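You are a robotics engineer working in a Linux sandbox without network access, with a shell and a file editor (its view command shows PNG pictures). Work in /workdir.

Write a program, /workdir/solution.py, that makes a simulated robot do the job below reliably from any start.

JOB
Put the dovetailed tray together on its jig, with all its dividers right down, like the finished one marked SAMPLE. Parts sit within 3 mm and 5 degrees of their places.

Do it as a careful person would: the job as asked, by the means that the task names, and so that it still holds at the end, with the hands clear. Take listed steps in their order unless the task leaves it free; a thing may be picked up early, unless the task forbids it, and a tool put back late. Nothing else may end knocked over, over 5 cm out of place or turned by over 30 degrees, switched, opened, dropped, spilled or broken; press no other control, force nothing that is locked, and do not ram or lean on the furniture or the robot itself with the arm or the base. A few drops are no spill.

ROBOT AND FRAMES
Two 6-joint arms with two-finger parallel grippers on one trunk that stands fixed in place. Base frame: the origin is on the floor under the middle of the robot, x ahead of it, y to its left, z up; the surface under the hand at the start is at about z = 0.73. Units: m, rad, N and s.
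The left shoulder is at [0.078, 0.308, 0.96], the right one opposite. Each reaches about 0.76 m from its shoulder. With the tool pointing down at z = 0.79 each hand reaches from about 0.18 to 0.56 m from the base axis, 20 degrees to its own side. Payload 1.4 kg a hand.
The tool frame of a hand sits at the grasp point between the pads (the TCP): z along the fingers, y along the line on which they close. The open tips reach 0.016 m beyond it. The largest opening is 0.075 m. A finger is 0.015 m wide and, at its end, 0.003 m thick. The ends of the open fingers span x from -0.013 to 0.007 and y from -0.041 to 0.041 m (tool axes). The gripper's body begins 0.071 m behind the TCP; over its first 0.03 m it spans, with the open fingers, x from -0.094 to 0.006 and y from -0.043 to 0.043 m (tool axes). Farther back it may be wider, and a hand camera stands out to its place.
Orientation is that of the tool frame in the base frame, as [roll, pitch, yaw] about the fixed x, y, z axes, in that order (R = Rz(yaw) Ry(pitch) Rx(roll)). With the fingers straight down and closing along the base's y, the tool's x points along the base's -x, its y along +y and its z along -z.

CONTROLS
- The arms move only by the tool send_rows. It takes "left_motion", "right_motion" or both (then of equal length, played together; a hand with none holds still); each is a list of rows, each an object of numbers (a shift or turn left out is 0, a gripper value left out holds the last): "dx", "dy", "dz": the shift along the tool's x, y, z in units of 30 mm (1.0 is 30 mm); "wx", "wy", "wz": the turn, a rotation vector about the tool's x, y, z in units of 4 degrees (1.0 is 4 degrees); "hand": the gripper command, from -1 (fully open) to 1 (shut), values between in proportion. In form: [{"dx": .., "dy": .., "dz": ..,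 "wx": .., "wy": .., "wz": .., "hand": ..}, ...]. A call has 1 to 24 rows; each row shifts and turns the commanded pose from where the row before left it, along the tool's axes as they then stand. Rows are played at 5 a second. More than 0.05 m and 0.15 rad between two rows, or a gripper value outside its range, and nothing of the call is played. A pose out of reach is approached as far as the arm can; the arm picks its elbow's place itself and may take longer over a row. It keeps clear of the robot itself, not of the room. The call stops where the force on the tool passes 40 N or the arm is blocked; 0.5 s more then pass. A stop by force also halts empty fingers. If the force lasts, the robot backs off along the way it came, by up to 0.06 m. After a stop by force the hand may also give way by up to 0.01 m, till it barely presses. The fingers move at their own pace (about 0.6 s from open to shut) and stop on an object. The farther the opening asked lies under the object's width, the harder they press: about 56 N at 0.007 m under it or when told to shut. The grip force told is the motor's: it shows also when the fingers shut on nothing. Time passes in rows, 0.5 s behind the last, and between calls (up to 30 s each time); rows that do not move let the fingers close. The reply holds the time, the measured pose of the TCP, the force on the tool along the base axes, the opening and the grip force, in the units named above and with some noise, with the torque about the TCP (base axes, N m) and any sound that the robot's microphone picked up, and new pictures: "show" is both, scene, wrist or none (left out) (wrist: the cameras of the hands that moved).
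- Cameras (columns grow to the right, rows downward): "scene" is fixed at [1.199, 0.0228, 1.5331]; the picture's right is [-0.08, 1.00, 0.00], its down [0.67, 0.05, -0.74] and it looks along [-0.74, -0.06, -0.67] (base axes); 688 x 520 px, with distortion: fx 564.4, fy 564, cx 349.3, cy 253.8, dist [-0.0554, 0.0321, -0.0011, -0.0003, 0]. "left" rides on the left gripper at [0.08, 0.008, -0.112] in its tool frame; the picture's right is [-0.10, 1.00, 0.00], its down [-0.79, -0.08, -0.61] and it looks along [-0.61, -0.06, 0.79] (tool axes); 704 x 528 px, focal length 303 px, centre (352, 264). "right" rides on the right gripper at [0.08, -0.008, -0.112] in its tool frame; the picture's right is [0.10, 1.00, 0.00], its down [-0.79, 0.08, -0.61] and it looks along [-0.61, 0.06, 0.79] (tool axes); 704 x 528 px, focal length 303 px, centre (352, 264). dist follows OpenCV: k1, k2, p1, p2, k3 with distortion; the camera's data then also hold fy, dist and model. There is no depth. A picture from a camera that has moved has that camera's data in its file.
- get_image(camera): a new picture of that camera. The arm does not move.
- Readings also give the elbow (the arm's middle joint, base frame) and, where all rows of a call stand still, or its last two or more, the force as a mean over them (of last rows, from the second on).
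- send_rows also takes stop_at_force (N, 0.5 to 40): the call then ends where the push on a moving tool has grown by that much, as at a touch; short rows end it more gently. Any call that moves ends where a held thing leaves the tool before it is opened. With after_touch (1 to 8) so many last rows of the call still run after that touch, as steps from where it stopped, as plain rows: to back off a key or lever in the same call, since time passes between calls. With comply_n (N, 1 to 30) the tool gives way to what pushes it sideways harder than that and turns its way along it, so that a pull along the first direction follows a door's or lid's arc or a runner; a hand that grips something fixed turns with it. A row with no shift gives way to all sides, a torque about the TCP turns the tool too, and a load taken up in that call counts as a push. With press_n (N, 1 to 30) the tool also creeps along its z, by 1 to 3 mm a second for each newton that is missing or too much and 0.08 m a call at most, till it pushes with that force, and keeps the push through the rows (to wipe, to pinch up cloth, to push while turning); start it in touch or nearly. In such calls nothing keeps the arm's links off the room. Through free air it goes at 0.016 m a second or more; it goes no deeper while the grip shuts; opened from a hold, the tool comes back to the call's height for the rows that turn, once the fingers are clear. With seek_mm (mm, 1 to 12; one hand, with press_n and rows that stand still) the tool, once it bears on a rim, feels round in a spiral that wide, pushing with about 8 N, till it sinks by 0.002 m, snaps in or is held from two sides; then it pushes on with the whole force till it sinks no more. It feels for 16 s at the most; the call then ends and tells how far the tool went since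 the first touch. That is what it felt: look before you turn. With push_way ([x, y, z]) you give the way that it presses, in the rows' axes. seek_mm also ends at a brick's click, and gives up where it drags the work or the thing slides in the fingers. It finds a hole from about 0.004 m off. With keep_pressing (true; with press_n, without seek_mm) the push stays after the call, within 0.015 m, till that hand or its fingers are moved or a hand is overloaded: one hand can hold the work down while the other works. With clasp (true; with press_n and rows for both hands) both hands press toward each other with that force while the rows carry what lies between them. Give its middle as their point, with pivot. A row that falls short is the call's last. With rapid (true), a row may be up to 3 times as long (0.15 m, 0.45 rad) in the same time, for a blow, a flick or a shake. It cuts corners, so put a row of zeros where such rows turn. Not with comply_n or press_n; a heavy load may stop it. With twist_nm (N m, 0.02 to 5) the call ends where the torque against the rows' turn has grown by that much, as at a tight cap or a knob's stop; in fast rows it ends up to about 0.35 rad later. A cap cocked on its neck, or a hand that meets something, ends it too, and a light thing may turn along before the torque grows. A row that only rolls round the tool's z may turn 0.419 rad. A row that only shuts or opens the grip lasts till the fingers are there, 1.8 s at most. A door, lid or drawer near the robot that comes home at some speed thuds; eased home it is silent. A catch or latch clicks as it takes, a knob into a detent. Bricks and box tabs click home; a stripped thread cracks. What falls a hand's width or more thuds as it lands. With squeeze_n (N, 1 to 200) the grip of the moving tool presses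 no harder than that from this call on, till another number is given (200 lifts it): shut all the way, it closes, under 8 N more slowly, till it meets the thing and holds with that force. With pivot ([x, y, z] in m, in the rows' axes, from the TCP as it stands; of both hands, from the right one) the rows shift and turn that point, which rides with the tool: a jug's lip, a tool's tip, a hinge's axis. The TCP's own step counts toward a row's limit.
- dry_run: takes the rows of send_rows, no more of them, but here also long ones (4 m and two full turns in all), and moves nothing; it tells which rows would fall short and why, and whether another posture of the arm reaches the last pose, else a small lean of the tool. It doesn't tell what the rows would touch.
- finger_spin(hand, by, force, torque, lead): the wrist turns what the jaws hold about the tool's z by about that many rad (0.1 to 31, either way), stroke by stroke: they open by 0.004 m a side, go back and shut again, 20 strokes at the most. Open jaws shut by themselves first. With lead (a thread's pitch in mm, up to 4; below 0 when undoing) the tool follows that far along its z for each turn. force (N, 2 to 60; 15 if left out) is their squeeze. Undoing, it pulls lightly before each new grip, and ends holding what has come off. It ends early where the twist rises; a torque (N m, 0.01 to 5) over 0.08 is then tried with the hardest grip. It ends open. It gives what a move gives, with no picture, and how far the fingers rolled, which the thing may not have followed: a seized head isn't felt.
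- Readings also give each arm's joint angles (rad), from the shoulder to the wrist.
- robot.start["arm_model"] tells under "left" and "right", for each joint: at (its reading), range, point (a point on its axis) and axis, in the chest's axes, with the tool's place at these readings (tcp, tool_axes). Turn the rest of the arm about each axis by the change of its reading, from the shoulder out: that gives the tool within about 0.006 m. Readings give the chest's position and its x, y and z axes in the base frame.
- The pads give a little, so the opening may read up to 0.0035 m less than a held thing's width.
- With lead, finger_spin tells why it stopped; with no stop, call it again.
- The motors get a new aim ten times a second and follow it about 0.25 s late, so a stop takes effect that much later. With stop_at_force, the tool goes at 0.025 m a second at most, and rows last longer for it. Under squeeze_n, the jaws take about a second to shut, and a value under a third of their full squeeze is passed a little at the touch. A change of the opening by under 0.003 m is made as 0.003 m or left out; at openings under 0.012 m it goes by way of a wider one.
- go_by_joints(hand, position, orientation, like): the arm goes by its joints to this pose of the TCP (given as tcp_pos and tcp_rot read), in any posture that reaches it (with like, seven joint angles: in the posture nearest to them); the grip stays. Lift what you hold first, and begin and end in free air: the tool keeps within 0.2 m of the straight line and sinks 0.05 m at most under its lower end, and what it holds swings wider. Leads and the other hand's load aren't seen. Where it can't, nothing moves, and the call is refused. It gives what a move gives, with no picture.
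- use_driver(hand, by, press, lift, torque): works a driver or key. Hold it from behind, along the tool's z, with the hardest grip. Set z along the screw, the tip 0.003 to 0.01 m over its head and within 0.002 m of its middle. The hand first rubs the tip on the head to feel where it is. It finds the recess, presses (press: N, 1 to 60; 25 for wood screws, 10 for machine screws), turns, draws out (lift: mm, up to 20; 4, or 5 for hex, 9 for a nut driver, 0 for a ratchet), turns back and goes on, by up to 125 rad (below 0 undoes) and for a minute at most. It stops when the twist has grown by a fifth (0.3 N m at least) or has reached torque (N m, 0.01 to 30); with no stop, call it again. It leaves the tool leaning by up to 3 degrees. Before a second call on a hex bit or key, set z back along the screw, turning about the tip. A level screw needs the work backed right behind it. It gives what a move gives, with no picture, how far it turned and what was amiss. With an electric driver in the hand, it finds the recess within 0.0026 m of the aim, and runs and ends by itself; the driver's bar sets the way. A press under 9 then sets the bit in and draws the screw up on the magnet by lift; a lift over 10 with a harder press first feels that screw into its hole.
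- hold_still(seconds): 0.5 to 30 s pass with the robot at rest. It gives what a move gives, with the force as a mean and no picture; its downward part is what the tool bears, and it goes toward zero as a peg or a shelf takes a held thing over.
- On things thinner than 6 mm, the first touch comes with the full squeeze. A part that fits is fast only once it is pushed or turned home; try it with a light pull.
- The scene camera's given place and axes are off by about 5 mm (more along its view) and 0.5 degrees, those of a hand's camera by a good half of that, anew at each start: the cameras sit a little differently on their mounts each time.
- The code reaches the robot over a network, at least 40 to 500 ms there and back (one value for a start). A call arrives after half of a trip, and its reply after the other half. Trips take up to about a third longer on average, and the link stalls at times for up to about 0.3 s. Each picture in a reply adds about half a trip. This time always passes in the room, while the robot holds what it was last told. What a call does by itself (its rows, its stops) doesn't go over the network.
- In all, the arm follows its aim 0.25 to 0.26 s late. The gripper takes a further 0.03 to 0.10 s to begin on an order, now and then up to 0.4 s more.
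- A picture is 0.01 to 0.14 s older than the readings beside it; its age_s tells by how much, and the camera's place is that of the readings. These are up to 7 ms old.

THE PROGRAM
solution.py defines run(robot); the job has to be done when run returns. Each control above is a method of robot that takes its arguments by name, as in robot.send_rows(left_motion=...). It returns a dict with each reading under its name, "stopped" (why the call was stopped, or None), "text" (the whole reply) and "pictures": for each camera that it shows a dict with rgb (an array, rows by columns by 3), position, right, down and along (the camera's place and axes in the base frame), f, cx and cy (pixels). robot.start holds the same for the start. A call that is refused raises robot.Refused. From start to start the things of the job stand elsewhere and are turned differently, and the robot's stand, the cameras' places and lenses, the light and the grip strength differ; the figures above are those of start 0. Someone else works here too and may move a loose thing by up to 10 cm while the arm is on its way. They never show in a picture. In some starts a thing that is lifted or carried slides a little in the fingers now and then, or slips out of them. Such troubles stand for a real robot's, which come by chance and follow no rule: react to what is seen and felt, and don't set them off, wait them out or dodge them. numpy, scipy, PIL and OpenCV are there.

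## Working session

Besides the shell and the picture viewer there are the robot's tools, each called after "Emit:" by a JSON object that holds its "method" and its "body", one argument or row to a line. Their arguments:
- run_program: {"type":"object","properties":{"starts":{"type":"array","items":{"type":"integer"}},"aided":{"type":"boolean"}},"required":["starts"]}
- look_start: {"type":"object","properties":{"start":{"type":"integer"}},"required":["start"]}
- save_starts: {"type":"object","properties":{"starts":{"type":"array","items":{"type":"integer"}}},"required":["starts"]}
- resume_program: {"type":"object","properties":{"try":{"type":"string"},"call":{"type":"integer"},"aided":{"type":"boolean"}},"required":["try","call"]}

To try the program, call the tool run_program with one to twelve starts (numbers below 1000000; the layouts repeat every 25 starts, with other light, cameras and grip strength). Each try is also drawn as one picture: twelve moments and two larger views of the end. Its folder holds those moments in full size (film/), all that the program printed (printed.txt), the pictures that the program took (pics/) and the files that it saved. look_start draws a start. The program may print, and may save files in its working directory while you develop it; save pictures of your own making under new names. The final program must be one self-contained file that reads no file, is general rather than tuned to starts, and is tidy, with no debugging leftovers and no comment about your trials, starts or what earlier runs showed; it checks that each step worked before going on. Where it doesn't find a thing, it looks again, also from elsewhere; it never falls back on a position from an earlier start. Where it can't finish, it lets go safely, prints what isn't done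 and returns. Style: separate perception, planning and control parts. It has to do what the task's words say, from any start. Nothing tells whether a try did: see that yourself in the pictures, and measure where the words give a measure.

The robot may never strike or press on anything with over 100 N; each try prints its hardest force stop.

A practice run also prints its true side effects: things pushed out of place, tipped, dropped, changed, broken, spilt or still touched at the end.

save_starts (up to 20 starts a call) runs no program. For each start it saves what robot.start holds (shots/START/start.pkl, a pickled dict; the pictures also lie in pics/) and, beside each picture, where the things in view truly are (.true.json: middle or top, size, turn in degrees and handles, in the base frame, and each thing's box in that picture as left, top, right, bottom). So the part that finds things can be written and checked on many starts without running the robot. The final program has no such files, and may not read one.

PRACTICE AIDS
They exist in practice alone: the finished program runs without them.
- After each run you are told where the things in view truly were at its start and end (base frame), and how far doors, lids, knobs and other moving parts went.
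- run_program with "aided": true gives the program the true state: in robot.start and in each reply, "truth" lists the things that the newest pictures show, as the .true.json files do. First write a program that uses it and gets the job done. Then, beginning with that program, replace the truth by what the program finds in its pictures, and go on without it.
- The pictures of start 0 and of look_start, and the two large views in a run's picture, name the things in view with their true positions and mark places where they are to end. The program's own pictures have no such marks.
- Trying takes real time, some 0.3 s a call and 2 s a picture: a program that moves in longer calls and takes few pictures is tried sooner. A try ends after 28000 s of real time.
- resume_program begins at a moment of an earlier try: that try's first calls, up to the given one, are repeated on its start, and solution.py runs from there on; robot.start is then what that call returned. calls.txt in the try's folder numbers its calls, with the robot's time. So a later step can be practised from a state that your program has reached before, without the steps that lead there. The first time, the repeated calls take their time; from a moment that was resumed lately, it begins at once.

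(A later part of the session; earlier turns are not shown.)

```bash
cd /workdir && cat src/d_kinematics.py src/f_plan.py
```

```text
from c_vision import *


# ============================================================================
# Kinematics
# ============================================================================

JOINTS = [0, 1, 3, 4, 5, 6]
SWING, SHOULDER, ELBOW, PITCH, ROLL, TWIST = range(6)
LEAST_BEND = 0.15  # of the elbow


def read_tool(reply, hand):
    return pose(reply[hand + "_tcp_pos"], Rotation.from_euler("xyz", reply[hand + "_tcp_rot"]).as_matrix())


def angle_about(axis, a, b):
    """Angle that turns vector a toward vector b about an axis."""
    across = axis[0] * (a[1] * b[2] - a[2] * b[1]) + axis[1] * (a[2] * b[0] - a[0] * b[2]) \
        + axis[2] * (a[0] * b[1] - a[1] * b[0])
    return math.atan2(across, a @ b - (a @ axis) * (b @ axis))


class Kinematics:
    """An arm with a vertical swing, three parallel pitch joints, and a roll and a twist that cross."""

    def __init__(self, start, hand):
        model = start["arm_model"][hand]
        chest = pose(start["chest position"], Rotation.from_matrix(np.array(start["chest axes"]).T).as_matrix())
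        self.rest = np.array(model["at"])[JOINTS]
        self.limits = np.array(model["range"])[JOINTS]
        self.points = apply(chest, np.array(model["point"])[JOINTS])
        self.axes = np.array([unit(chest[:3, :3] @ model["axis"][j]) for j in JOINTS])
        self.tool = chest @ pose(model["tcp"], Rotation.from_matrix(np.array(model["tool_axes"]).T).as_matrix())
        self.wrist = self.points[TWIST] + self.axes[TWIST] * (self.axes[TWIST] @ (self.points[ROLL] - self.points[TWIST]))
        self.wrist_in_tool = apply(inverse(self.tool), self.wrist)
        self.upper, self.fore = np.diff(self.points[SHOULDER:PITCH + 1], axis=0)
        self.straight = self.rest[ELBOW] - angle_about(self.axes[ELBOW], self.upper, self.fore)

    def chain(self, q):
        """Pose of the tool, and point and direction of every joint's axis."""
        rotation, position, points, axes = np.eye(3), np.zeros(3), [], []
        for axis, point, angle in zip(self.axes, self.points, q - self.rest):
            points.append(rotation @ point + position)
            axes.append(rotation @ axis)
            rotation = rotation @ turn(axis * angle)
            position = points[-1] - rotation @ point
        return pose(position, rotation) @ self.tool, np.array(points), np.array(axes)

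    def forward(self, q):
        return self.chain(q)[0]

    def jacobian(self, q, point=None):
        tool, points, axes = self.chain(q)
        return np.vstack([np.cross(axes, (tool[:3, 3] if point is None else point) - points).T, axes.T])

    def inverse(self, tool):
        """Joint angles, elbow up, for a pose of the tool; where it is too far, the arm stretches toward it."""
        swing, pitch, roll, twist = self.axes[[SWING, PITCH, ROLL, TWIST]]
        base = self.points[SWING]
        wrist = apply(tool, self.wrist_in_tool) - base
        q = np.zeros(6)
        q[SWING] = angle_about(swing, self.wrist - base, wrist)
        back = turn(-swing * q[SWING])
        rotation = back @ tool[:3, :3] @ self.tool[:3, :3].T
        pointing = rotation @ twist
        level = np.cross(pitch, roll) * np.sign(np.cross(pitch, roll) @ twist)
        q[ROLL] = angle_about(roll, twist, level * math.sqrt(max(0, 1 - (pointing @ pitch) ** 2)) + pitch * (pointing @ pitch))
        rolled = turn(roll * q[ROLL])
        total = angle_about(pitch, rolled @ twist, pointing)
        pitched = turn(pitch * total)
        q[TWIST] = angle_about(twist, roll, (pitched @ rolled).T @ rotation @ roll)
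        reach = back @ wrist + base - pitched @ (self.wrist - self.points[PITCH]) - self.points[SHOULDER]
        a, b = np.linalg.norm(self.upper), np.linalg.norm(self.fore)
        bend = (reach @ reach - a * a - b * b) / (2 * a * b)
        q[ELBOW] = self.straight + math.acos(np.clip(bend, -1, math.cos(LEAST_BEND))) - self.rest[ELBOW]
        q[SHOULDER] = angle_about(pitch, self.upper + turn(pitch * q[ELBOW]) @ self.fore, reach)
        q[PITCH] = total - q[SHOULDER] - q[ELBOW]
        return wrapped(q + self.rest)

    def margin(self, q):
        """Angle left to the nearest joint limit or to the straight elbow."""
        return min((q - self.limits[:, 0]).min(), (self.limits[:, 1] - q).min(),
                   (q[ELBOW] - self.straight - LEAST_BEND) / 2)

    def read(self, reply, hand):
        """Joint angles of a reply, refined by its finer reading of the tool's position."""
        q = np.array(reply[hand + "_joint angles"])[JOINTS]
        model, read = self.forward(q), read_tool(reply, hand)
        weight = np.r_[[1 / 0.00008] * 3, [1 / 0.0004] * 3]
        error = np.r_[read[:3, 3] - model[:3, 3], rotvec(read[:3, :3] @ model[:3, :3].T)]
        system = np.vstack([self.jacobian(q) * weight[:, None], np.eye(6) / 0.0004])
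        return q + np.linalg.lstsq(system, np.r_[error * weight, np.zeros(6)], rcond=None)[0]


class Calibration:
    """Learns from the hand camera where the tool truly is for given joint readings."""

    PRIOR = np.r_[[0.025] * 6, 0.0, 0.04, 0.06, 0.1, 0.1, 0.0, spread(8, 0.4), spread(2, 0.4)]
    RIPPLE, NOISE = spread(2, 0.3), spread(1.2, 0.2)

    def __init__(self, kinematics):
        self.kinematics, self.samples = kinematics, []
        self.weights = self.last_miss = None

    def _features(self, q):
        """Effects on the tool of offsets of the joints, their sag, and offsets of the base and of the tool."""
        tool, points, axes = self.kinematics.chain(q)
        levers = np.cross(axes, tool[:3, 3] - points)
        joints = np.vstack([levers.T, axes.T])
        base, hand = np.eye(6), np.kron(np.eye(2), tool[:3, :3])
        base[:3, 3:] = np.cross(np.eye(3), tool[:3, 3] - points[SHOULDER]).T
        return np.hstack([joints, joints * levers[:, 2], base, hand]) * self.PRIOR

    def _covariance(self, q, features):
        closeness = np.exp(-((self.qs - q) ** 2).sum(1) / (2 * 0.4 ** 2))
        return features @ self.features.T + np.kron(closeness, np.diag(self.RIPPLE ** 2))

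    def _error(self, q):
        if self.weights is None:
            return np.zeros(6)
        recent = math.exp(-((self.qs[-1] - q) ** 2).sum() / (2 * 0.3 ** 2))
        return self._covariance(q, self._features(q)) @ self.weights + recent * self.last_miss

    def add(self, q, true_tool):
        read = self.kinematics.forward(q)
        error = np.r_[true_tool[:3, 3] - read[:3, 3], rotvec(true_tool[:3, :3] @ read[:3, :3].T)]
        self.samples = [s for s in self.samples if np.abs(s[0] - q).max() > 0.06][-50:] + [(q, self._features(q), error)]
        self.qs = np.array([s[0] for s in self.samples])
        self.features = np.vstack([s[1] for s in self.samples])
        matrix = np.vstack([self._covariance(*s[:2]) for s in self.samples]) + np.diag(np.tile(self.NOISE ** 2, len(self.qs)))
        self.weights = np.linalg.solve(matrix, np.concatenate([s[2] for s in self.samples]))
        self.last_miss = self.weights[-6:] * self.NOISE ** 2

    def forward(self, q):
        read, error = self.kinematics.forward(q), self._error(q)
        return pose(read[:3, 3] + error[:3], turn(error[3:]) @ read[:3, :3])

    def inverse(self, tool):
        """Joint readings that put the true tool at a pose."""
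        q = self.kinematics.inverse(tool)
        for _ in range(4):
            error = self._error(q)
            q = self.kinematics.inverse(pose(tool[:3, 3] - error[:3], turn(-error[3:]) @ tool[:3, :3]))
        return q
from e_world import *


# ============================================================================
# Planning: grasps, set-downs and routes
# ============================================================================

JAW_ROOM = 20 * MM      # how much wider than a part the fingers open round it
RELEASE_ROOM = 14 * MM  # and to let it go
STANDOFF = 45 * MM      # from how far they come straight in
FINGERTIP = np.array([-2, 0, 16]) * MM
UP = np.array([0.0, 0.0, 1.0])
HOME = {hand: shift(0.3, y, 0.9) @ spin(y=math.pi) for hand, y in zip(HANDS, (0.42, -0.42))}
OTHER = dict(zip(HANDS, reversed(HANDS)))

# The tool's pose in a part's frame, the jaws' opening, and the side from which they come, in that frame too.
Grasp = namedtuple("Grasp", "tool opening away cost")
# A place for a part, its lean there, and how far above that it is let go.
Stop = namedtuple("Stop", "pose lean short cost")
Leg = namedtuple("Leg", "hand grasp stop cost")


def backed_off(grasp, distance=STANDOFF):
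    return shift(*grasp.away * distance) @ grasp.tool


def overhang(kind, along):
    """Cost of gripping a part away from its middle."""
    return along ** 2 * kind.length * kind.thickness * 1e5


def grasps(kind):
    """Pinches on the two faces, along the top edge and tilted within the part's plane."""
    found = []
    for along in (0, -36, -44, 41, -76, -86):
        if abs(along) * MM > kind.length / 2 - 15 * MM:
            continue
        for facing, tilt, depth in itertools.product((0, math.pi), range(-14, 43, 7), (13, 9)):
            tool = spin(z=facing) @ shift(along * MM, 0, kind.height - depth * MM) @ spin(y=math.pi - tilt * DEG)
            cost = overhang(kind, along * MM) + ((tilt - 14) / 30) ** 2
            cost += 0.3 * (depth < 13) + 0.5 * (along > 0) + 1.5 * (tilt > 35)
            found.append(Grasp(tool @ shift(x=3 * MM), kind.thickness + JAW_ROOM, UP, cost))
    return found


def any_grasps(kind):
    """All ways to take a fallen part: by its faces from any edge, or by its long edges from either face."""
    end, middle, found = kind.length / 2, kind.height / 2, []
    entries = [(shift(sign * end, 0, middle) @ spin(y=sign * math.pi / 2), False) for sign in (-1, 1)]
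    for along, quarter in itertools.product((0, -40 * MM, 40 * MM, 20 * MM - end, end - 20 * MM), range(4)):
        surface = shift(z=kind.thickness / 2 if quarter % 2 else middle)
        entries.append((shift(along, 0, middle) @ spin(x=quarter * math.pi / 2) @ surface, quarter % 2))
    jaws = ((JAW_ROOM, 0.0, 0.0), (10 * MM, 0.0, 0.7), (12 * MM, 3.5 * MM, 1.2), (12 * MM, -3.5 * MM, 1.2))
    for (entry, edgewise), facing, tilt, (room, aside, tightness), shallow in itertools.product(
            entries, (0, math.pi), range(-28, 43, 14), jaws, range(3)):
        depth = (kind.thickness + 6 * MM, kind.thickness, 0.7 * kind.thickness) if edgewise else np.r_[27, 18, 11] * MM
        tool = entry @ spin(z=facing) @ shift(0, aside, -depth[shallow]) @ spin(y=math.pi - tilt * DEG)
        cost = overhang(kind, entry[0, 3]) / 2 + ((tilt - 7) / 35) ** 2 + tightness + 0.5 * shallow ** 2
        width = kind.height if edgewise else kind.thickness
        found.append(Grasp(tool @ shift(*-FINGERTIP), width + room, entry[:3, 2], cost))
    return found


def meeting_poses(kind, point):
    """Poses of a part about a point in the air, at which it may pass from hand to hand."""
    return [shift(*point) @ spin(z=yaw * DEG) @ spin(y=pitch * DEG) @ spin(x=roll * DEG) @ shift(z=-kind.height / 2)
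            for yaw in range(0, 360, 30) for pitch in (0, -30, 30) for roll in range(0, 360, 30)]


def arrival(stop):
    """The pose in which a part is let go at a stop."""
    return stop.pose @ shift(z=stop.short - SIDE.sink) @ spin(x=stop.lean) @ shift(z=SIDE.sink)


def on_table(kind):
    """Places for a part on the table before the jig."""
    return [spot(-165, 0, -20 - kind.shape.low[2] / MM, degrees) for degrees in (60, 90, 120, -60, -90, -120)]


def set_downs(kind):
    """Places where a part stands safely while it is gripped anew, each with a cost."""
    places = []
    if kind is SIDE:  # across a near corner of the bottom, with the tenons hanging free
        for sign, degrees, flip in itertools.product((-1, 1), (35, 45, 55, 65), (0, 180)):
            c, s = math.cos(degrees * DEG), math.sin(degrees * DEG)
            places.append((spot(55 * c - 4 * s - 89, sign * (131 - 55 * s + 4 * c), 12, sign * degrees + flip), 0.0))
    if kind is END:  # on the bottom, or on the table
        places += [(spot(-10, 0, 12, degrees), 0.0) for degrees in (60, 90, 120, -60, -90, -120)]
        places += [(local, 0.5) for local in on_table(kind)]
    return places


class Planner:
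    """Chooses which part goes to a seat, and by which hands and grasps."""

    def __init__(self, world, calibrations):
        self.world, self.calibrations = world, calibrations
        self.mishaps = dict.fromkeys(HANDS, 0)  # of each hand at the present seat

    def strain(self, hand, tool, exact=False):
        """Cost of working at a pose and above it: it grows toward the end of the arm's reach."""
        calibration = self.calibrations[hand]
        model, least = calibration if exact else calibration.kinematics, 1.0
        for lift in (0.0, 0.06):
            least = min(least, calibration.kinematics.margin(model.inverse(shift(z=lift) @ tool)))
            if least < (0.06 if exact else 0.02):
                return math.inf
        return 40 * max(0.0, 0.28 - least) ** 2 / max(0.5, min(1.0, least / 0.15))

    def _crowding(self, part, tool, opening):
        """Cost of the nearness of a hand to the table and to things other than a part."""
        solids = gripper_solids(tool, opening)
        gap = min(clearance(solids, self.world.resting(but=part)), lowest(solids) - TABLE_HEIGHT)
        return math.inf if gap < 2 * MM else max(0.0, 5 - gap / MM) / 4

    def _effort(self, hand, part, tool, opening=None):
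        """Cost of having a hand round a part at a pose of the tool: its strain, and its nearness to other things."""
        cost = self.strain(hand, tool, exact=True)
        return cost if cost == math.inf else cost + self._crowding(part, tool, opening or part.kind.thickness + JAW_ROOM)

    def best_leg(self, part, start, stops, tries=12):
        """The cheapest way to carry a part from a pose to one of some stops in one grip, or None."""
        rough = []
        for hand, grasp in itertools.product(HANDS, grasps(part.kind)):
            cost = self.mishaps[hand] + grasp.cost + self.strain(hand, start @ grasp.tool)
            if cost < math.inf:
                rough += [Leg(hand, grasp, stop, cost + stop.cost + self.strain(hand, arrival(stop) @ grasp.tool))
                          for stop in stops]
        best, checked = None, 0
        for leg in sorted(rough, key=lambda leg: leg.cost):
            if leg.cost == math.inf or checked >= tries or (best and leg.cost > best.cost + 0.5):
                break
            cost = self.mishaps[leg.hand] + leg.grasp.cost + leg.stop.cost
            for place in (start, arrival(leg.stop)):
                if cost < math.inf:
                    cost += self._effort(leg.hand, part, place @ leg.grasp.tool)
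            if cost < math.inf:
                checked += 1
                if not best or cost < best.cost:
                    best = leg._replace(cost=cost)
        return best

    def stops_at(self, seat):
        """The ways to leave a part in a seat; a side that is hard to reach may go in leaning toward the robot."""
        place = self.world.seat_pose(seat)
        if seat.kind is SIDE:
            toward_robot = -math.copysign(1, place[:2, 1] @ -place[:2, 3])
            return [Stop(place, toward_robot * degrees * DEG, short * MM, (degrees / 6) ** 2)
                    for degrees, short in ((0, 0), (3, 0), (6, 0), (9, 2), (12, 3.5), (15, 4.5))]
        return [Stop(place @ spin(z=flip), 0.0, short * MM, short / 20)
                for flip in ((0, math.pi) if seat.kind.reversible else (0,)) for short in (0, 8, 16)]

    def route(self, seat, parts):
        """The part for a seat and the legs that take it there, or None."""
        stops, routes = self.stops_at(seat), []
        for part in parts:
            leg = self.best_leg(part, part.world, stops)
            if leg:
                routes.append((leg.cost, part, [leg]))
        if min((route[0] for route in routes), default=math.inf) > 4:
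            for local, cost in set_downs(seat.kind):
                place = self.world.bottom.world @ local
                others = [body for body in self.world.resting() if body is not self.world.bottom and body not in parts]
                if clearance([(seat.kind.shape, place)], others) < 3.5 * MM:
                    continue
                second = self.best_leg(parts[0], place, stops, tries=4)
                for part in parts if second else ():
                    first = self.best_leg(part, part.world, [Stop(place, 0.0, 0.0, cost)], tries=4)
                    if first:
                        routes.append((3 + first.cost + second.cost, part, [first, second]))
        return min(routes, key=lambda route: route[0])[1:] if routes else None

    def refuges(self, hand, part, tool):
        """Free places where a hand can stand a part that it holds in some way, the best first, each with its depth."""
        places = [(slot @ spin(z=flip), RACK_DEPTH, 0.0)
                  for kind, slot in SLOTS if kind is part.kind for flip in (0, math.pi)]
        places += [(local, 0.0, 1 + cost) for local, cost in set_downs(part.kind)]
        places += [(local, 0.0, 20.0) for local in on_table(part.kind)]
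        others, found = [body for body in self.world.resting(but=part) if body in self.world.parts], []
        for local, depth, cost in places:
            place = self.world.jig.world @ local
            if tool[2, 2] < -0.5 and clearance([(part.shape, place)], others) > 3.5 * MM:
                found.append((cost + self._effort(hand, part, place @ tool), local, depth))
        return [refuge[1:] for refuge in sorted(found, key=lambda refuge: refuge[0]) if refuge[0] < math.inf]

    def _pass_clear(self, hand, kind, place, held, grasp):
        """Whether the other hand can come to take a part held out at a place, and this one then leave."""
        for mover, moving, standing in ((OTHER[hand], grasp, held), (hand, held, grasp)):
            model = self.calibrations[mover].kinematics
            tools = [place @ backed_off(moving, share * STANDOFF) for share in (0, 0.5, 1)]
            tools += map(model.forward, np.linspace(model.inverse(tools[-1]), model.inverse(HOME[mover]), 16)[1:8])
            others = [Frame(at, None, shape) for shape, at in gripper_solids(place @ standing.tool, standing.opening)]
            for i, tool in enumerate(tools):
                obstacles = others + [Frame(place, None, kind.shape)] * (i > 1)
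                if clearance(gripper_solids(tool, moving.opening), obstacles, 20 * MM) < (7 if i < 3 else 15) * MM:
                    return False
        return True

    def hand_over(self, hand, part, held, twice=False):
        """The leg by which the other hand best takes a held part, so as to stand it up or, `twice`, to pass it back."""
        kind, taker, side = part.kind, OTHER[hand], 1 if hand == "left" else -1
        offers = [grasp for grasp in any_grasps(kind) if grasp.cost < 1.2 and abs(grasp.away[1]) > 0.5] if twice \
            else [grasp for grasp in grasps(kind) if grasp.cost < 1.5]
        body = [Frame(at, None, shape) for shape, at in gripper_solids(held.tool, held.opening)]
        offers = [grasp for grasp in offers if clearance(gripper_solids(grasp.tool, grasp.opening), body) > 7 * MM]
        legs = []
        for place in meeting_poses(kind, (0.42, self.world.jig.world[1, 3] / 2, self.world.ceiling() + 0.11)):
            tool = place @ held.tool
            cost = self.strain(hand, tool) + 2 * (1 + tool[2, 2]) ** 2 if tool[2, 2] < 0.1 else math.inf
            for grasp in offers if cost < 3 else ():
                other = place @ grasp.tool
                if other[2, 2] < 0.1 and side * (other[1, 2] - tool[1, 2]) > 0.6:
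                    cost_there = grasp.cost + self.strain(taker, other) + 2 * (1 + other[2, 2]) ** 2
                    legs.append(Leg(taker, grasp, Stop(place, 0.0, 0.0, 0.0), cost + cost_there))
        tried = []
        for leg in sorted(legs, key=lambda leg: leg.cost)[:40]:
            if leg.cost < 8 and id(leg.grasp) not in tried and self._pass_clear(hand, kind, leg.stop.pose, held, leg.grasp):
                if self.hand_over(taker, part, leg.grasp) if twice else self.refuges(taker, part, leg.grasp.tool):
                    return leg
                tried.append(id(leg.grasp))
        return None

    def rescue(self, part):
        """The leg by which a hand best picks up a fallen part, or None."""
        legs, place = [], part.world
        for grasp in any_grasps(part.kind):
            tool = place @ grasp.tool
            if tool[2, 2] < -0.3 and place[2, :3] @ grasp.away > 0.2:
                cost = grasp.cost + 2 * (1 + tool[2, 2]) ** 2
                costs = [cost + self.mishaps[hand] + self.strain(hand, tool) for hand in HANDS]
                if min(costs) < math.inf:
                    room = max(self._crowding(part, place @ backed_off(grasp, distance), grasp.opening)
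                               for distance in (2.5 * MM, 20 * MM, STANDOFF))
                    legs += [Leg(hand, grasp, None, cost + room) for hand, cost in zip(HANDS, costs)]
        best, tried = None, set()
        for leg in sorted(legs, key=lambda leg: leg.cost):
            if leg.cost == math.inf or best and leg.cost > best.cost:
                break
            manner = (leg.hand, *np.round(leg.grasp.tool[:3, :3].ravel() * 0.9), round(leg.grasp.tool[0, 3] / 0.04))
            if manner not in tried and self.strain(leg.hand, place @ leg.grasp.tool, exact=True) < math.inf:
                tried.add(manner)
                cost = leg.cost + self._onward(leg.hand, part, leg.grasp)
                if cost < (best.cost if best else math.inf):
                    best = leg._replace(cost=cost)
        dev.say("    rescue legs", sum(leg.cost < math.inf for leg in legs), "tried", len(tried))  #DEV
        return best

    def _onward(self, hand, part, grasp):
        """Cost of standing a part up once it is held in some way."""
        if self.refuges(hand, part, grasp.tool):
            return 0.0
        for cost, twice in ((1.0, False), (4.0, True)):
            leg = self.hand_over(hand, part, grasp, twice)
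            if leg:
                return cost + leg.cost / 2
        return math.inf

    def pressure_point(self, part):
        """The hand that best presses on a part's top edge, and its tool's pose in the part's frame."""
        choices = []
        for hand, grasp, lean in itertools.product(HANDS, grasps(part.kind), (0, -15, 15, -30, 30)):
            tip = shift(grasp.tool[0, 3], 0, part.kind.height) @ spin(x=lean * DEG)
            tool = tip @ pose(rotation=grasp.tool[:3, :3]) @ shift(*-FINGERTIP)
            cost = grasp.cost + (lean / 20) ** 2
            if cost < min((choice[0] for choice in choices), default=math.inf):
                choices.append((cost + self.strain(hand, part.world @ tool, exact=True), hand, tool))
        return min(choices, key=lambda choice: choice[0])[1:]

    def lookout(self, hand, point, yaw=0.0, tilt=15 * DEG):
        """A pose of the tool, as near as the arm gets, from which a hand's camera overlooks a point."""
        x, y, _ = point - self.calibrations[hand].kinematics.points[SWING]
        facing = shift(*point[:2], TABLE_HEIGHT + 0.15) @ spin(z=math.atan2(y, x))
        for back in np.arange(0.0, 0.3, 0.02):
            tool = facing @ shift(x=-0.08 - back) @ spin(z=yaw) @ spin(y=math.pi - tilt - 1.5 * back)
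            if self.strain(hand, tool, exact=True) < 1:
                break
        return tool
```

```bash
cd /workdir && cat src/g_arm.py src/h_pilot.py
```

```text
from f_plan import *


# ============================================================================
# Control: moving a soft arm whose joints stick
# ============================================================================

STIFFNESS = np.array([60.0, 52.0, 50.0, 4.5, 5.5, 5.5])         # N m per rad
FRICTION = np.array([8.0, 25.0, 13.0, 14.0, 13.0, 11.0]) * 1e-3  # how far a joint's aim has to lead it (rad)
DRIFT = np.array([0.7, 1.0, 1.0, 1.2, 1.0, 1.0]) * 1e-3          # how far the middle of that band wanders (rad)
SCATTER = np.array([1.8, 4.5, 6.0, 4.0, 2.5, 2.5]) * 1e-3        # how far a joint tends to miss (rad)
BACKLASH = np.array([3.0, 0.8, 0.3, 1.5, 1.4, 0.7]) * 1e-3       # how far a motor turns before its joint does (rad)
OPEN = 0.075


class Interrupted(Exception):
    """A move ended before its last row."""


class Friction:
    """Learns the middle and the half width of the band within which each joint stays put."""

    def __init__(self):
        self.band = np.column_stack([np.zeros(6), FRICTION])
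        self.variance = np.array([np.diag([6 * d, 0.3 * f]) ** 2 for d, f in zip(DRIFT, FRICTION)])

    def lead(self, way):
        return self.band[:, 0] + way * self.band[:, 1]

    def learn(self, way, lag, travel):
        for joint, usual in enumerate(FRICTION):
            self.variance[joint] += np.diag([(1 + 3 * min(travel, 1)) * DRIFT[joint], 0.04 * usual]) ** 2
            if way[joint]:
                sense, variance = np.array([1, way[joint]]), self.variance[joint]
                doubt = sense @ variance @ sense + SCATTER[joint] ** 2
                surprise = np.clip(lag[joint] - sense @ self.band[joint], -2.5 * doubt ** 0.5, 2.5 * doubt ** 0.5)
                self.band[joint] += variance @ sense / doubt * surprise
                self.band[joint, 1] = np.clip(self.band[joint, 1], 0.4 * usual, 2 * usual)
                self.variance[joint] -= np.outer(variance @ sense, sense @ variance) / doubt


class Arm:
    """Drives one arm joint by joint, making up for its friction and its softness.

    A push is a list of (force in the base frame, point in the tool's frame) that the tool is to exert.
    """

    def __init__(self, robot, name):
        self.robot, self.name = robot, name
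        self.kinematics = Kinematics(robot.start, name)
        self.calibration = Calibration(self.kinematics)
        self.friction = Friction()
        self.lens = apply(inverse(read_tool(robot.start, name)), robot.start["pictures"][name]["position"])
        self.burden = []
        self.urge = np.zeros(6)
        self.q = self.aim = self.kinematics.read(robot.start, name)
        self._take(robot.start)

    def _take(self, reply):
        self.reply = reply
        self.motors = self.kinematics.read(reply, self.name)
        self.q = np.clip(self.q, self.motors - BACKLASH, self.motors + BACKLASH)
        self.opening = reply[self.name + "_grip_width"]

    @property
    def tool(self):
        return self.calibration.forward(self.q)

    def _strain(self, q, push=()):
        """How far the aims have to lie beyond the joints to bear the load and to exert a push."""
        tool, points, axes = self.kinematics.chain(q)
        torque = sum(np.cross(axes, apply(tool, point) - points) @ force for force, point in [*self.burden, *push])
        return torque / STIFFNESS - np.eye(6)[SHOULDER] * 0.03 * (self._stretch(q) - 0.25)

    def _stretch(self, q):
        points = self.kinematics.chain(q)[1]
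        return np.linalg.norm((points[PITCH] - points[SHOULDER])[:2])

    def _drag(self, q):
        """Each joint's friction as a share of its usual one; the shoulder's grows as the arm stretches."""
        return 1 + np.eye(6)[SHOULDER] * 1.75 * (self._stretch(q) - 0.4)

    def _learn(self, way, travel):
        self.friction.learn(way * self._drag(self.q), self.aim - self.q - self._strain(self.q), travel)

    def aim_for(self, q, way=0, push=()):
        return q + self.friction.lead(way * self._drag(q)) + self._strain(q, push)

    def jump(self, q):
        """Goes through free air by an absolute command, so that the rows start from a known aim again."""
        target = self.kinematics.forward(q)
        self._take(self.robot.go_by_joints(hand=self.name, position=target[:3, 3].tolist(),
                                           orientation=Rotation.from_matrix(target[:3, :3]).as_euler("xyz").tolist(),
                                           like=np.insert(q, 2, 0.0).tolist()))
        self.aim = q

    def play(self, aims, opening=None):
        """Sends joint aims as rows."""
        rows, last = [], self.kinematics.forward(self.aim)
        for aim in aims:
            aim = np.clip(aim, *self.kinematics.limits.T)
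            aim[ELBOW] = max(aim[ELBOW], self.kinematics.straight + 0.1)
            step = offset(last, self.kinematics.forward(aim))
            count = int(max(np.linalg.norm(step[:3]) / 0.045, np.linalg.norm(step[3:]) / 0.135)) + 1
            for q in np.linspace(self.aim, aim, count + 1)[1:]:
                target = self.kinematics.forward(q)
                step, last = offset(last, target) / spread(30, 4), target
                rows.append(dict(zip(("dx", "dy", "dz", "wx", "wy", "wz"), step.tolist())))
                if opening is not None:
                    rows[-1]["hand"] = float(np.clip(1 - 2 * opening / OPEN, -1, 1))
            self.aim = aim
        for first in range(0, len(rows), 24):
            self._take(self.robot.send_rows(**{self.name + "_motion": rows[first:first + 24]}))
            dev.log("play", self.name, self.aim.copy(), self.q.copy(), {k: v for k, v in self.reply.items() if k != "pictures"})  #DEV
            if self.reply["stopped"]:
                dev.say("STOPPED", first, len(rows), self.reply["stopped"])  #DEV
                self.aim = self.motors
                raise Interrupted(self.reply["stopped"])

    def picture(self):
        reply = self.robot.get_image(camera=self.name)
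        dev.truth(reply)  #DEV
        return reply["pictures"][self.name]

    def at_rest(self, picture):
        """Whether the arm still stood for a picture where it was last read; if not, it is read anew."""
        crept = np.linalg.norm(apply(read_tool(self.reply, self.name), self.lens) - picture["position"]) > 1.3 * MM
        if crept:
            dev.say("    crept")  #DEV
            self._take(self.robot.hold_still(seconds=0.5))
        return not crept

    def grip(self, opening):
        """Lets the joints come to rest, then moves the fingers."""
        self.play([self.aim_for(self.q)] * 2)
        self.play([self.aim] * 4, opening)

    def follow(self, path, opening=None, free=True, push=()):
        """Moves along a list of joint angles, one row each. A move that may touch something teaches nothing."""
        start, aims = self.q, []
        way, anchor = np.zeros(6), self.q.copy()
        for i, q in enumerate(path):
            ahead = path[min(i + 1, len(path) - 1)]
            moving = np.abs(ahead - anchor) > 0.6 * SCATTER
            way = np.where(moving, np.sign(ahead - anchor), way)
            anchor = np.where(moving, q, anchor)
            aims.append(self.aim_for(q, way, push))
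        self.play(aims + aims[-1:], opening)
        self.urge = np.zeros(6)
        if free:
            moved = np.abs(self.q - start)
            self._learn(way * (moved > 2 * SCATTER), moved.max())
        dev.say(f"  follow {self.name} n={len(path)} miss {dev.mr(self.q - path[-1])} F {self.reply[self.name + '_wrist_force']} mid {dev.mr(self.friction.band[:, 0])} half {dev.mr(self.friction.band[:, 1])}")  #DEV

    def step(self, change, free=True, push=(), rows=1):
        """Moves some joints by small angles and lets the others rest; a joint that has stuck is urged on harder."""
        way, before = np.sign(change), self.q
        self.urge *= self.urge * way > 0
        aim = self.aim_for(self.q + change, 0.9 * way, push) + self.urge
        self.play([*np.linspace(self.aim, aim, rows + 1)[1:], aim])
        stuck = (self.q - before) * way < np.minimum(0.3 * np.abs(change), 0.001)
        self.urge = np.where(stuck, self.urge + way * SCATTER, 0 if free else self.urge)
        if free:
            self._learn(way, 0.0)
        dev.say(f"    step {dev.vec(change, [1000] * 6)} got {dev.vec(self.q - before, [1000] * 6)} urge {dev.mr(self.urge)} mid {dev.mr(self.friction.band[:, 0])} half {dev.mr(self.friction.band[:, 1])}")  #DEV

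    def bear(self, pushes):
        """Exerts a series of pushes, one row each, from where the joints stand."""
        idle = self._strain(self.q)
        self.play([self.aim_for(self.q, np.clip((self._strain(self.q, push) - idle) / (0.5 * FRICTION), -1, 1), push)
                   for push in pushes])

    def line_to(self, goal, pace=8 * MM):
        """Joint angles along the straight line to given ones."""
        a, b = self.kinematics.forward(self.q), self.kinematics.forward(goal)
        gap = offset(a, b)
        count = int(max(np.linalg.norm(gap[:3]), 0.2 * np.linalg.norm(gap[3:])) / pace) + 1
        return [self.kinematics.inverse(blend(a, b, (i + 1) / count)) for i in range(count - 1)] + [goal]

    def arc_to(self, goal, solids, height):
        """Joint angles that ease to given ones, raised at the shoulder where the tool's solids would pass too low."""
        span = np.abs(goal - self.q) * (16, 16, 12, 12, 12, 11)
        shares = np.linspace(0, 1, int(span.max()) + 3)[1:-1]
        path = []
        for share in (1 - np.cos(shares * math.pi)) / 4 + shares / 2:
            q = self.q + share * (goal - self.q)
            tool = self.calibration.forward(q)
            lacking = height - lowest([(shape, tool @ place) for shape, place in solids])
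            q[SHOULDER] += max(0.0, lacking) / self.kinematics.jacobian(q)[2, SHOULDER]
            path.append(q)
        return path + [goal]

    def correction(self, error_of, joints=range(6)):
        """Joint changes that best undo an error, a function of the tool's pose that is given in tolerances.

        Each joint that moves adds its scatter, so the fewest and steadiest joints are used.
        """
        tool = self.tool
        error = error_of(tool)
        effect = np.array([error_of(pose(tool[:3, 3] + c[:3], turn(c[3:]) @ tool[:3, :3])) - error
                           for c in self.kinematics.jacobian(self.q).T * 1e-3]).T / 1e-3
        leverage = (effect ** 2).sum(0)
        noise, doubt = leverage * SCATTER ** 2, leverage * 0.2 ** 2 + 1 / 0.05 ** 2
        best = (math.inf, np.zeros(6))
        for size in range(1, len(joints) + 1):
            for used in map(list, itertools.combinations(joints, size)):
                part = effect[:, used]
                change = np.linalg.solve(part.T @ part + np.diag(doubt[used]), -part.T @ error)
                cost = ((error + part @ change) ** 2).sum() + 0.3 * noise[used].sum() + doubt[used] @ change ** 2
                if cost < best[0]:
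                    best = (cost, np.zeros(6))
                    best[1][used] = change
        return best[1]
from g_arm import *


# ============================================================================
# Control: moving a hand by sight
# ============================================================================

class Failed(Exception):
    """A step didn't work."""


class Pilot:
    """Moves one hand about the jig, and keeps it and the world up to date from pictures."""

    def __init__(self, robot, world, name):
        self.robot, self.world, self.name = robot, world, name
        self.arm, self.hand = Arm(robot, name), world.hands[name]
        self.side = 1 if name == "left" else -1
        self.home = self.arm.kinematics.inverse(shift(0.3, 0.42 * self.side, 0.9) @ spin(y=math.pi))
        self.parked, self.blind = False, 0
        self.partner = None

    def update(self):
        for pilot in (self, self.partner):
            pilot.hand.move(pilot.arm.tool, pilot.arm.opening)

    def overview(self):
        reply = self.robot.get_image(camera="scene")
        dev.truth(reply)  #DEV
        return reply["pictures"]["scene"]

    def look(self, twice=False, doubted=None, span=STRAYED):
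        """Learns from the hand's camera where the hand and the parts are; `twice` adds the scene camera."""
        if self.hand.held and not self.holding():
            raise Failed("the part has slipped from the fingers")
        for _ in range(3):
            overview = self.overview() if twice or doubted else None
            picture = self.arm.picture()
            if self.arm.at_rest(picture):
                break
        self.update()
        before = self.arm.tool  #DEV
        dev.snapshot(self.world, self.name, picture, overview, doubted)  #DEV
        evidence = self.world.track(self.name, picture, overview, doubted, span)
        self.blind = 0 if evidence else self.blind + 1
        if self.blind > 2:
            raise Failed("the hand's camera has lost the jig")
        if evidence:
            self.arm.calibration.add(self.arm.q, self.hand.tool.world)
            dev.looked(self, evidence, doubted or self.hand.held, offset(before, self.hand.tool.world), globals())  #DEV
        return evidence

    def sees(self, part, span=None):
        """Whether a look bears a part out where it is expected or, given a span, anywhere within that."""
        evidence = self.look() if span is None else self.look(doubted=part, span=span)
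        return bool(evidence) and evidence.support(part) > POOR

    def misses(self, part, evidence):
        """Whether a look had a good view of a part's place and didn't show it there, nor does a closer search."""
        doubtful = evidence and evidence.amount(part) > 50 and evidence.support(part) < FAIR
        return doubtful and not self.sees(part, TIPPED)

    def solids(self):
        """The solids of the hand and of what it holds, in the tool's frame."""
        held = self.hand.held
        return gripper_solids(np.eye(4), self.arm.opening) + ([(held.shape, held.local)] if held else [])

    def raised(self, tool):
        """The pose straight above one at which the hand and its load clear everything on the jig."""
        low = lowest([(shape, tool @ place) for shape, place in self.solids()])
        return shift(z=max(0.0, self.world.jig.world[2, 3] + TRAVEL_HEIGHT - low)) @ tool

    def joints_for(self, tool):
        q = self.arm.calibration.inverse(tool)
        if self.arm.kinematics.margin(q) < -0.05:
            raise Failed("a pose is out of reach")
        return q

    def slide(self, tool, pace=8 * MM, free=True, push=()):
        self.arm.follow(self.arm.line_to(self.joints_for(tool), pace), free=free, push=push)

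    def rise(self, free=True):
        self.arm.follow(self.arm.line_to(self.arm.calibration.inverse(self.raised(self.arm.tool))), free=free)

    def swing(self, goal, opening=None):
        self.parked = False
        self.arm.follow(self.arm.arc_to(goal, self.solids(), self.world.jig.world[2, 3] + TRAVEL_HEIGHT), opening)

    def travel(self, tool, opening=None):
        self.partner.park()
        self.swing(self.joints_for(tool), opening)

    def park(self):
        if not self.parked:
            self.swing(self.home)
            self.parked = True

    def withdraw(self):
        """Takes the hand home from wherever it has got to, with the part that it may still hold."""
        if self.hand.held and not self.holding():
            self.release()
        if not self.parked:
            if not self.hand.held:
                self.arm.grip(max(self.arm.opening, 20 * MM))
            self.rise(free=False)
            self.park()
        self.arm.jump(self.home)
        self.blind = 0

    def steer(self, error_of, rounds=4):
        """Steps the joints until an error, a function of the tool's pose given in tolerances, is within one."""
        for _ in range(rounds):
            error = error_of(self.arm.tool)
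            dev.say(f"    err {dev.vec(error, [1] * 9)}")  #DEV
            if np.abs(error).max() < 0.8:
                return
            self.arm.step(self.arm.correction(error_of))

    def reach(self, part, tool, lift, tolerance, leeway):
        """Looks and steers by turns till the tool is at a pose in a part's frame, or straight above that."""
        def error_of(place):
            stand = upright(part.world) if part.world[2, 2] > 0.99 else part.world
            return offset(shift(z=lift) @ stand @ tool, place) / tolerance

        for _ in range(3):
            if not self.sees(part) and lift and not self.sees(part, STRAYED):
                raise Failed("the part isn't where it was")
            if np.abs(error_of(self.arm.tool)).max() < 1:
                break
            self.steer(error_of)
        dev.say(f"    aligned {dev.vec(error_of(self.arm.tool), [1] * 9)}")  #DEV
        if np.abs(error_of(self.arm.tool)).max() > leeway:
            raise Failed("the hand doesn't get to the part")

    def hover(self, part, tool, opening):
        """Brings the hand straight over a pose in a part's frame."""
        above = self.raised(part.world @ tool)
        self.travel(above, opening)
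        self.reach(part, tool, max(1 * MM, above[2, 3] - (part.world @ tool)[2, 3]), spread((12, 6, 12), (3, 4, 3)), 2)

    def holding(self):
        """Whether the jaws stand as wide as the held part is thick."""
        return self.hand.held is not None and -3.5 * MM < self.arm.opening - self.hand.held.kind.thickness < 2 * MM

    def pick(self, part, grasp):
        """Grips a part and lifts it clear."""
        self.hover(part, grasp.tool, part.kind.thickness + JAW_ROOM)
        self.slide(part.world @ grasp.tool)
        self.reach(part, grasp.tool, 0.0, spread((2.5, 2, 2.5), (1.5, 2, 1.2)), 3)
        local = between_pads(inverse(self.arm.tool) @ part.world)
        self.arm.grip(0.0)
        dev.say(f"  gripped {self.arm.opening * 1000:.1f} {self.arm.reply[self.name + '_finger_force']}")  #DEV
        self.hand.held = part
        if not self.holding():
            self.hand.held = None
            raise Failed("the fingers missed the part")
        part.parent, part.local = self.hand.tool, local
        part.expect(self.hand.tool, IN_HAND)
        self.arm.burden = [(np.array([0, 0, part.kind.weight]), apply(local, (0, 0, part.kind.height / 2)))]
        dev.gripped(part); dev.WIDTH[self.name] = lambda: self.arm.opening  #DEV
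        self.rise(free=False)
        self.look(twice=True)

    def release(self):
        part, self.arm.burden = self.hand.held, []
        self.update()
        part.expect(self.world.bottom, UNSURE)
        self.hand.held = None
        self.arm.grip(part.kind.thickness + RELEASE_ROOM)

    def lay_down(self):
        """Lowers the held part onto the table below the hand, and lets it go."""
        low = lowest([(shape, self.arm.tool @ place) for shape, place in self.solids()])
        self.slide(shift(z=TABLE_HEIGHT - 3 * MM - low) @ self.arm.tool, free=False)
        self.release()
        self.parked = False

    def press(self, part, tool, home):
        """Presses a part down toward its home pose with the shut fingers, from a pose of the tool in its frame."""
        self.hover(part, tool, 0.0)
        self.slide(shift(z=6 * MM) @ part.world @ tool)
        self.reach(part, tool, 6 * MM, spread((3, 1.2, 4), (3, 4, 3)), 2)
        rest = max(0.0, part.world[2, 3] - home[2, 3] - 12 * MM)
        self.slide(shift(z=rest) @ home @ tool, 3 * MM, False, [(np.array([0, 0, 0 if rest else -4.0]), FINGERTIP)])
        self.rise(free=False)
        self.arm.grip(part.kind.thickness + JAW_ROOM)
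```

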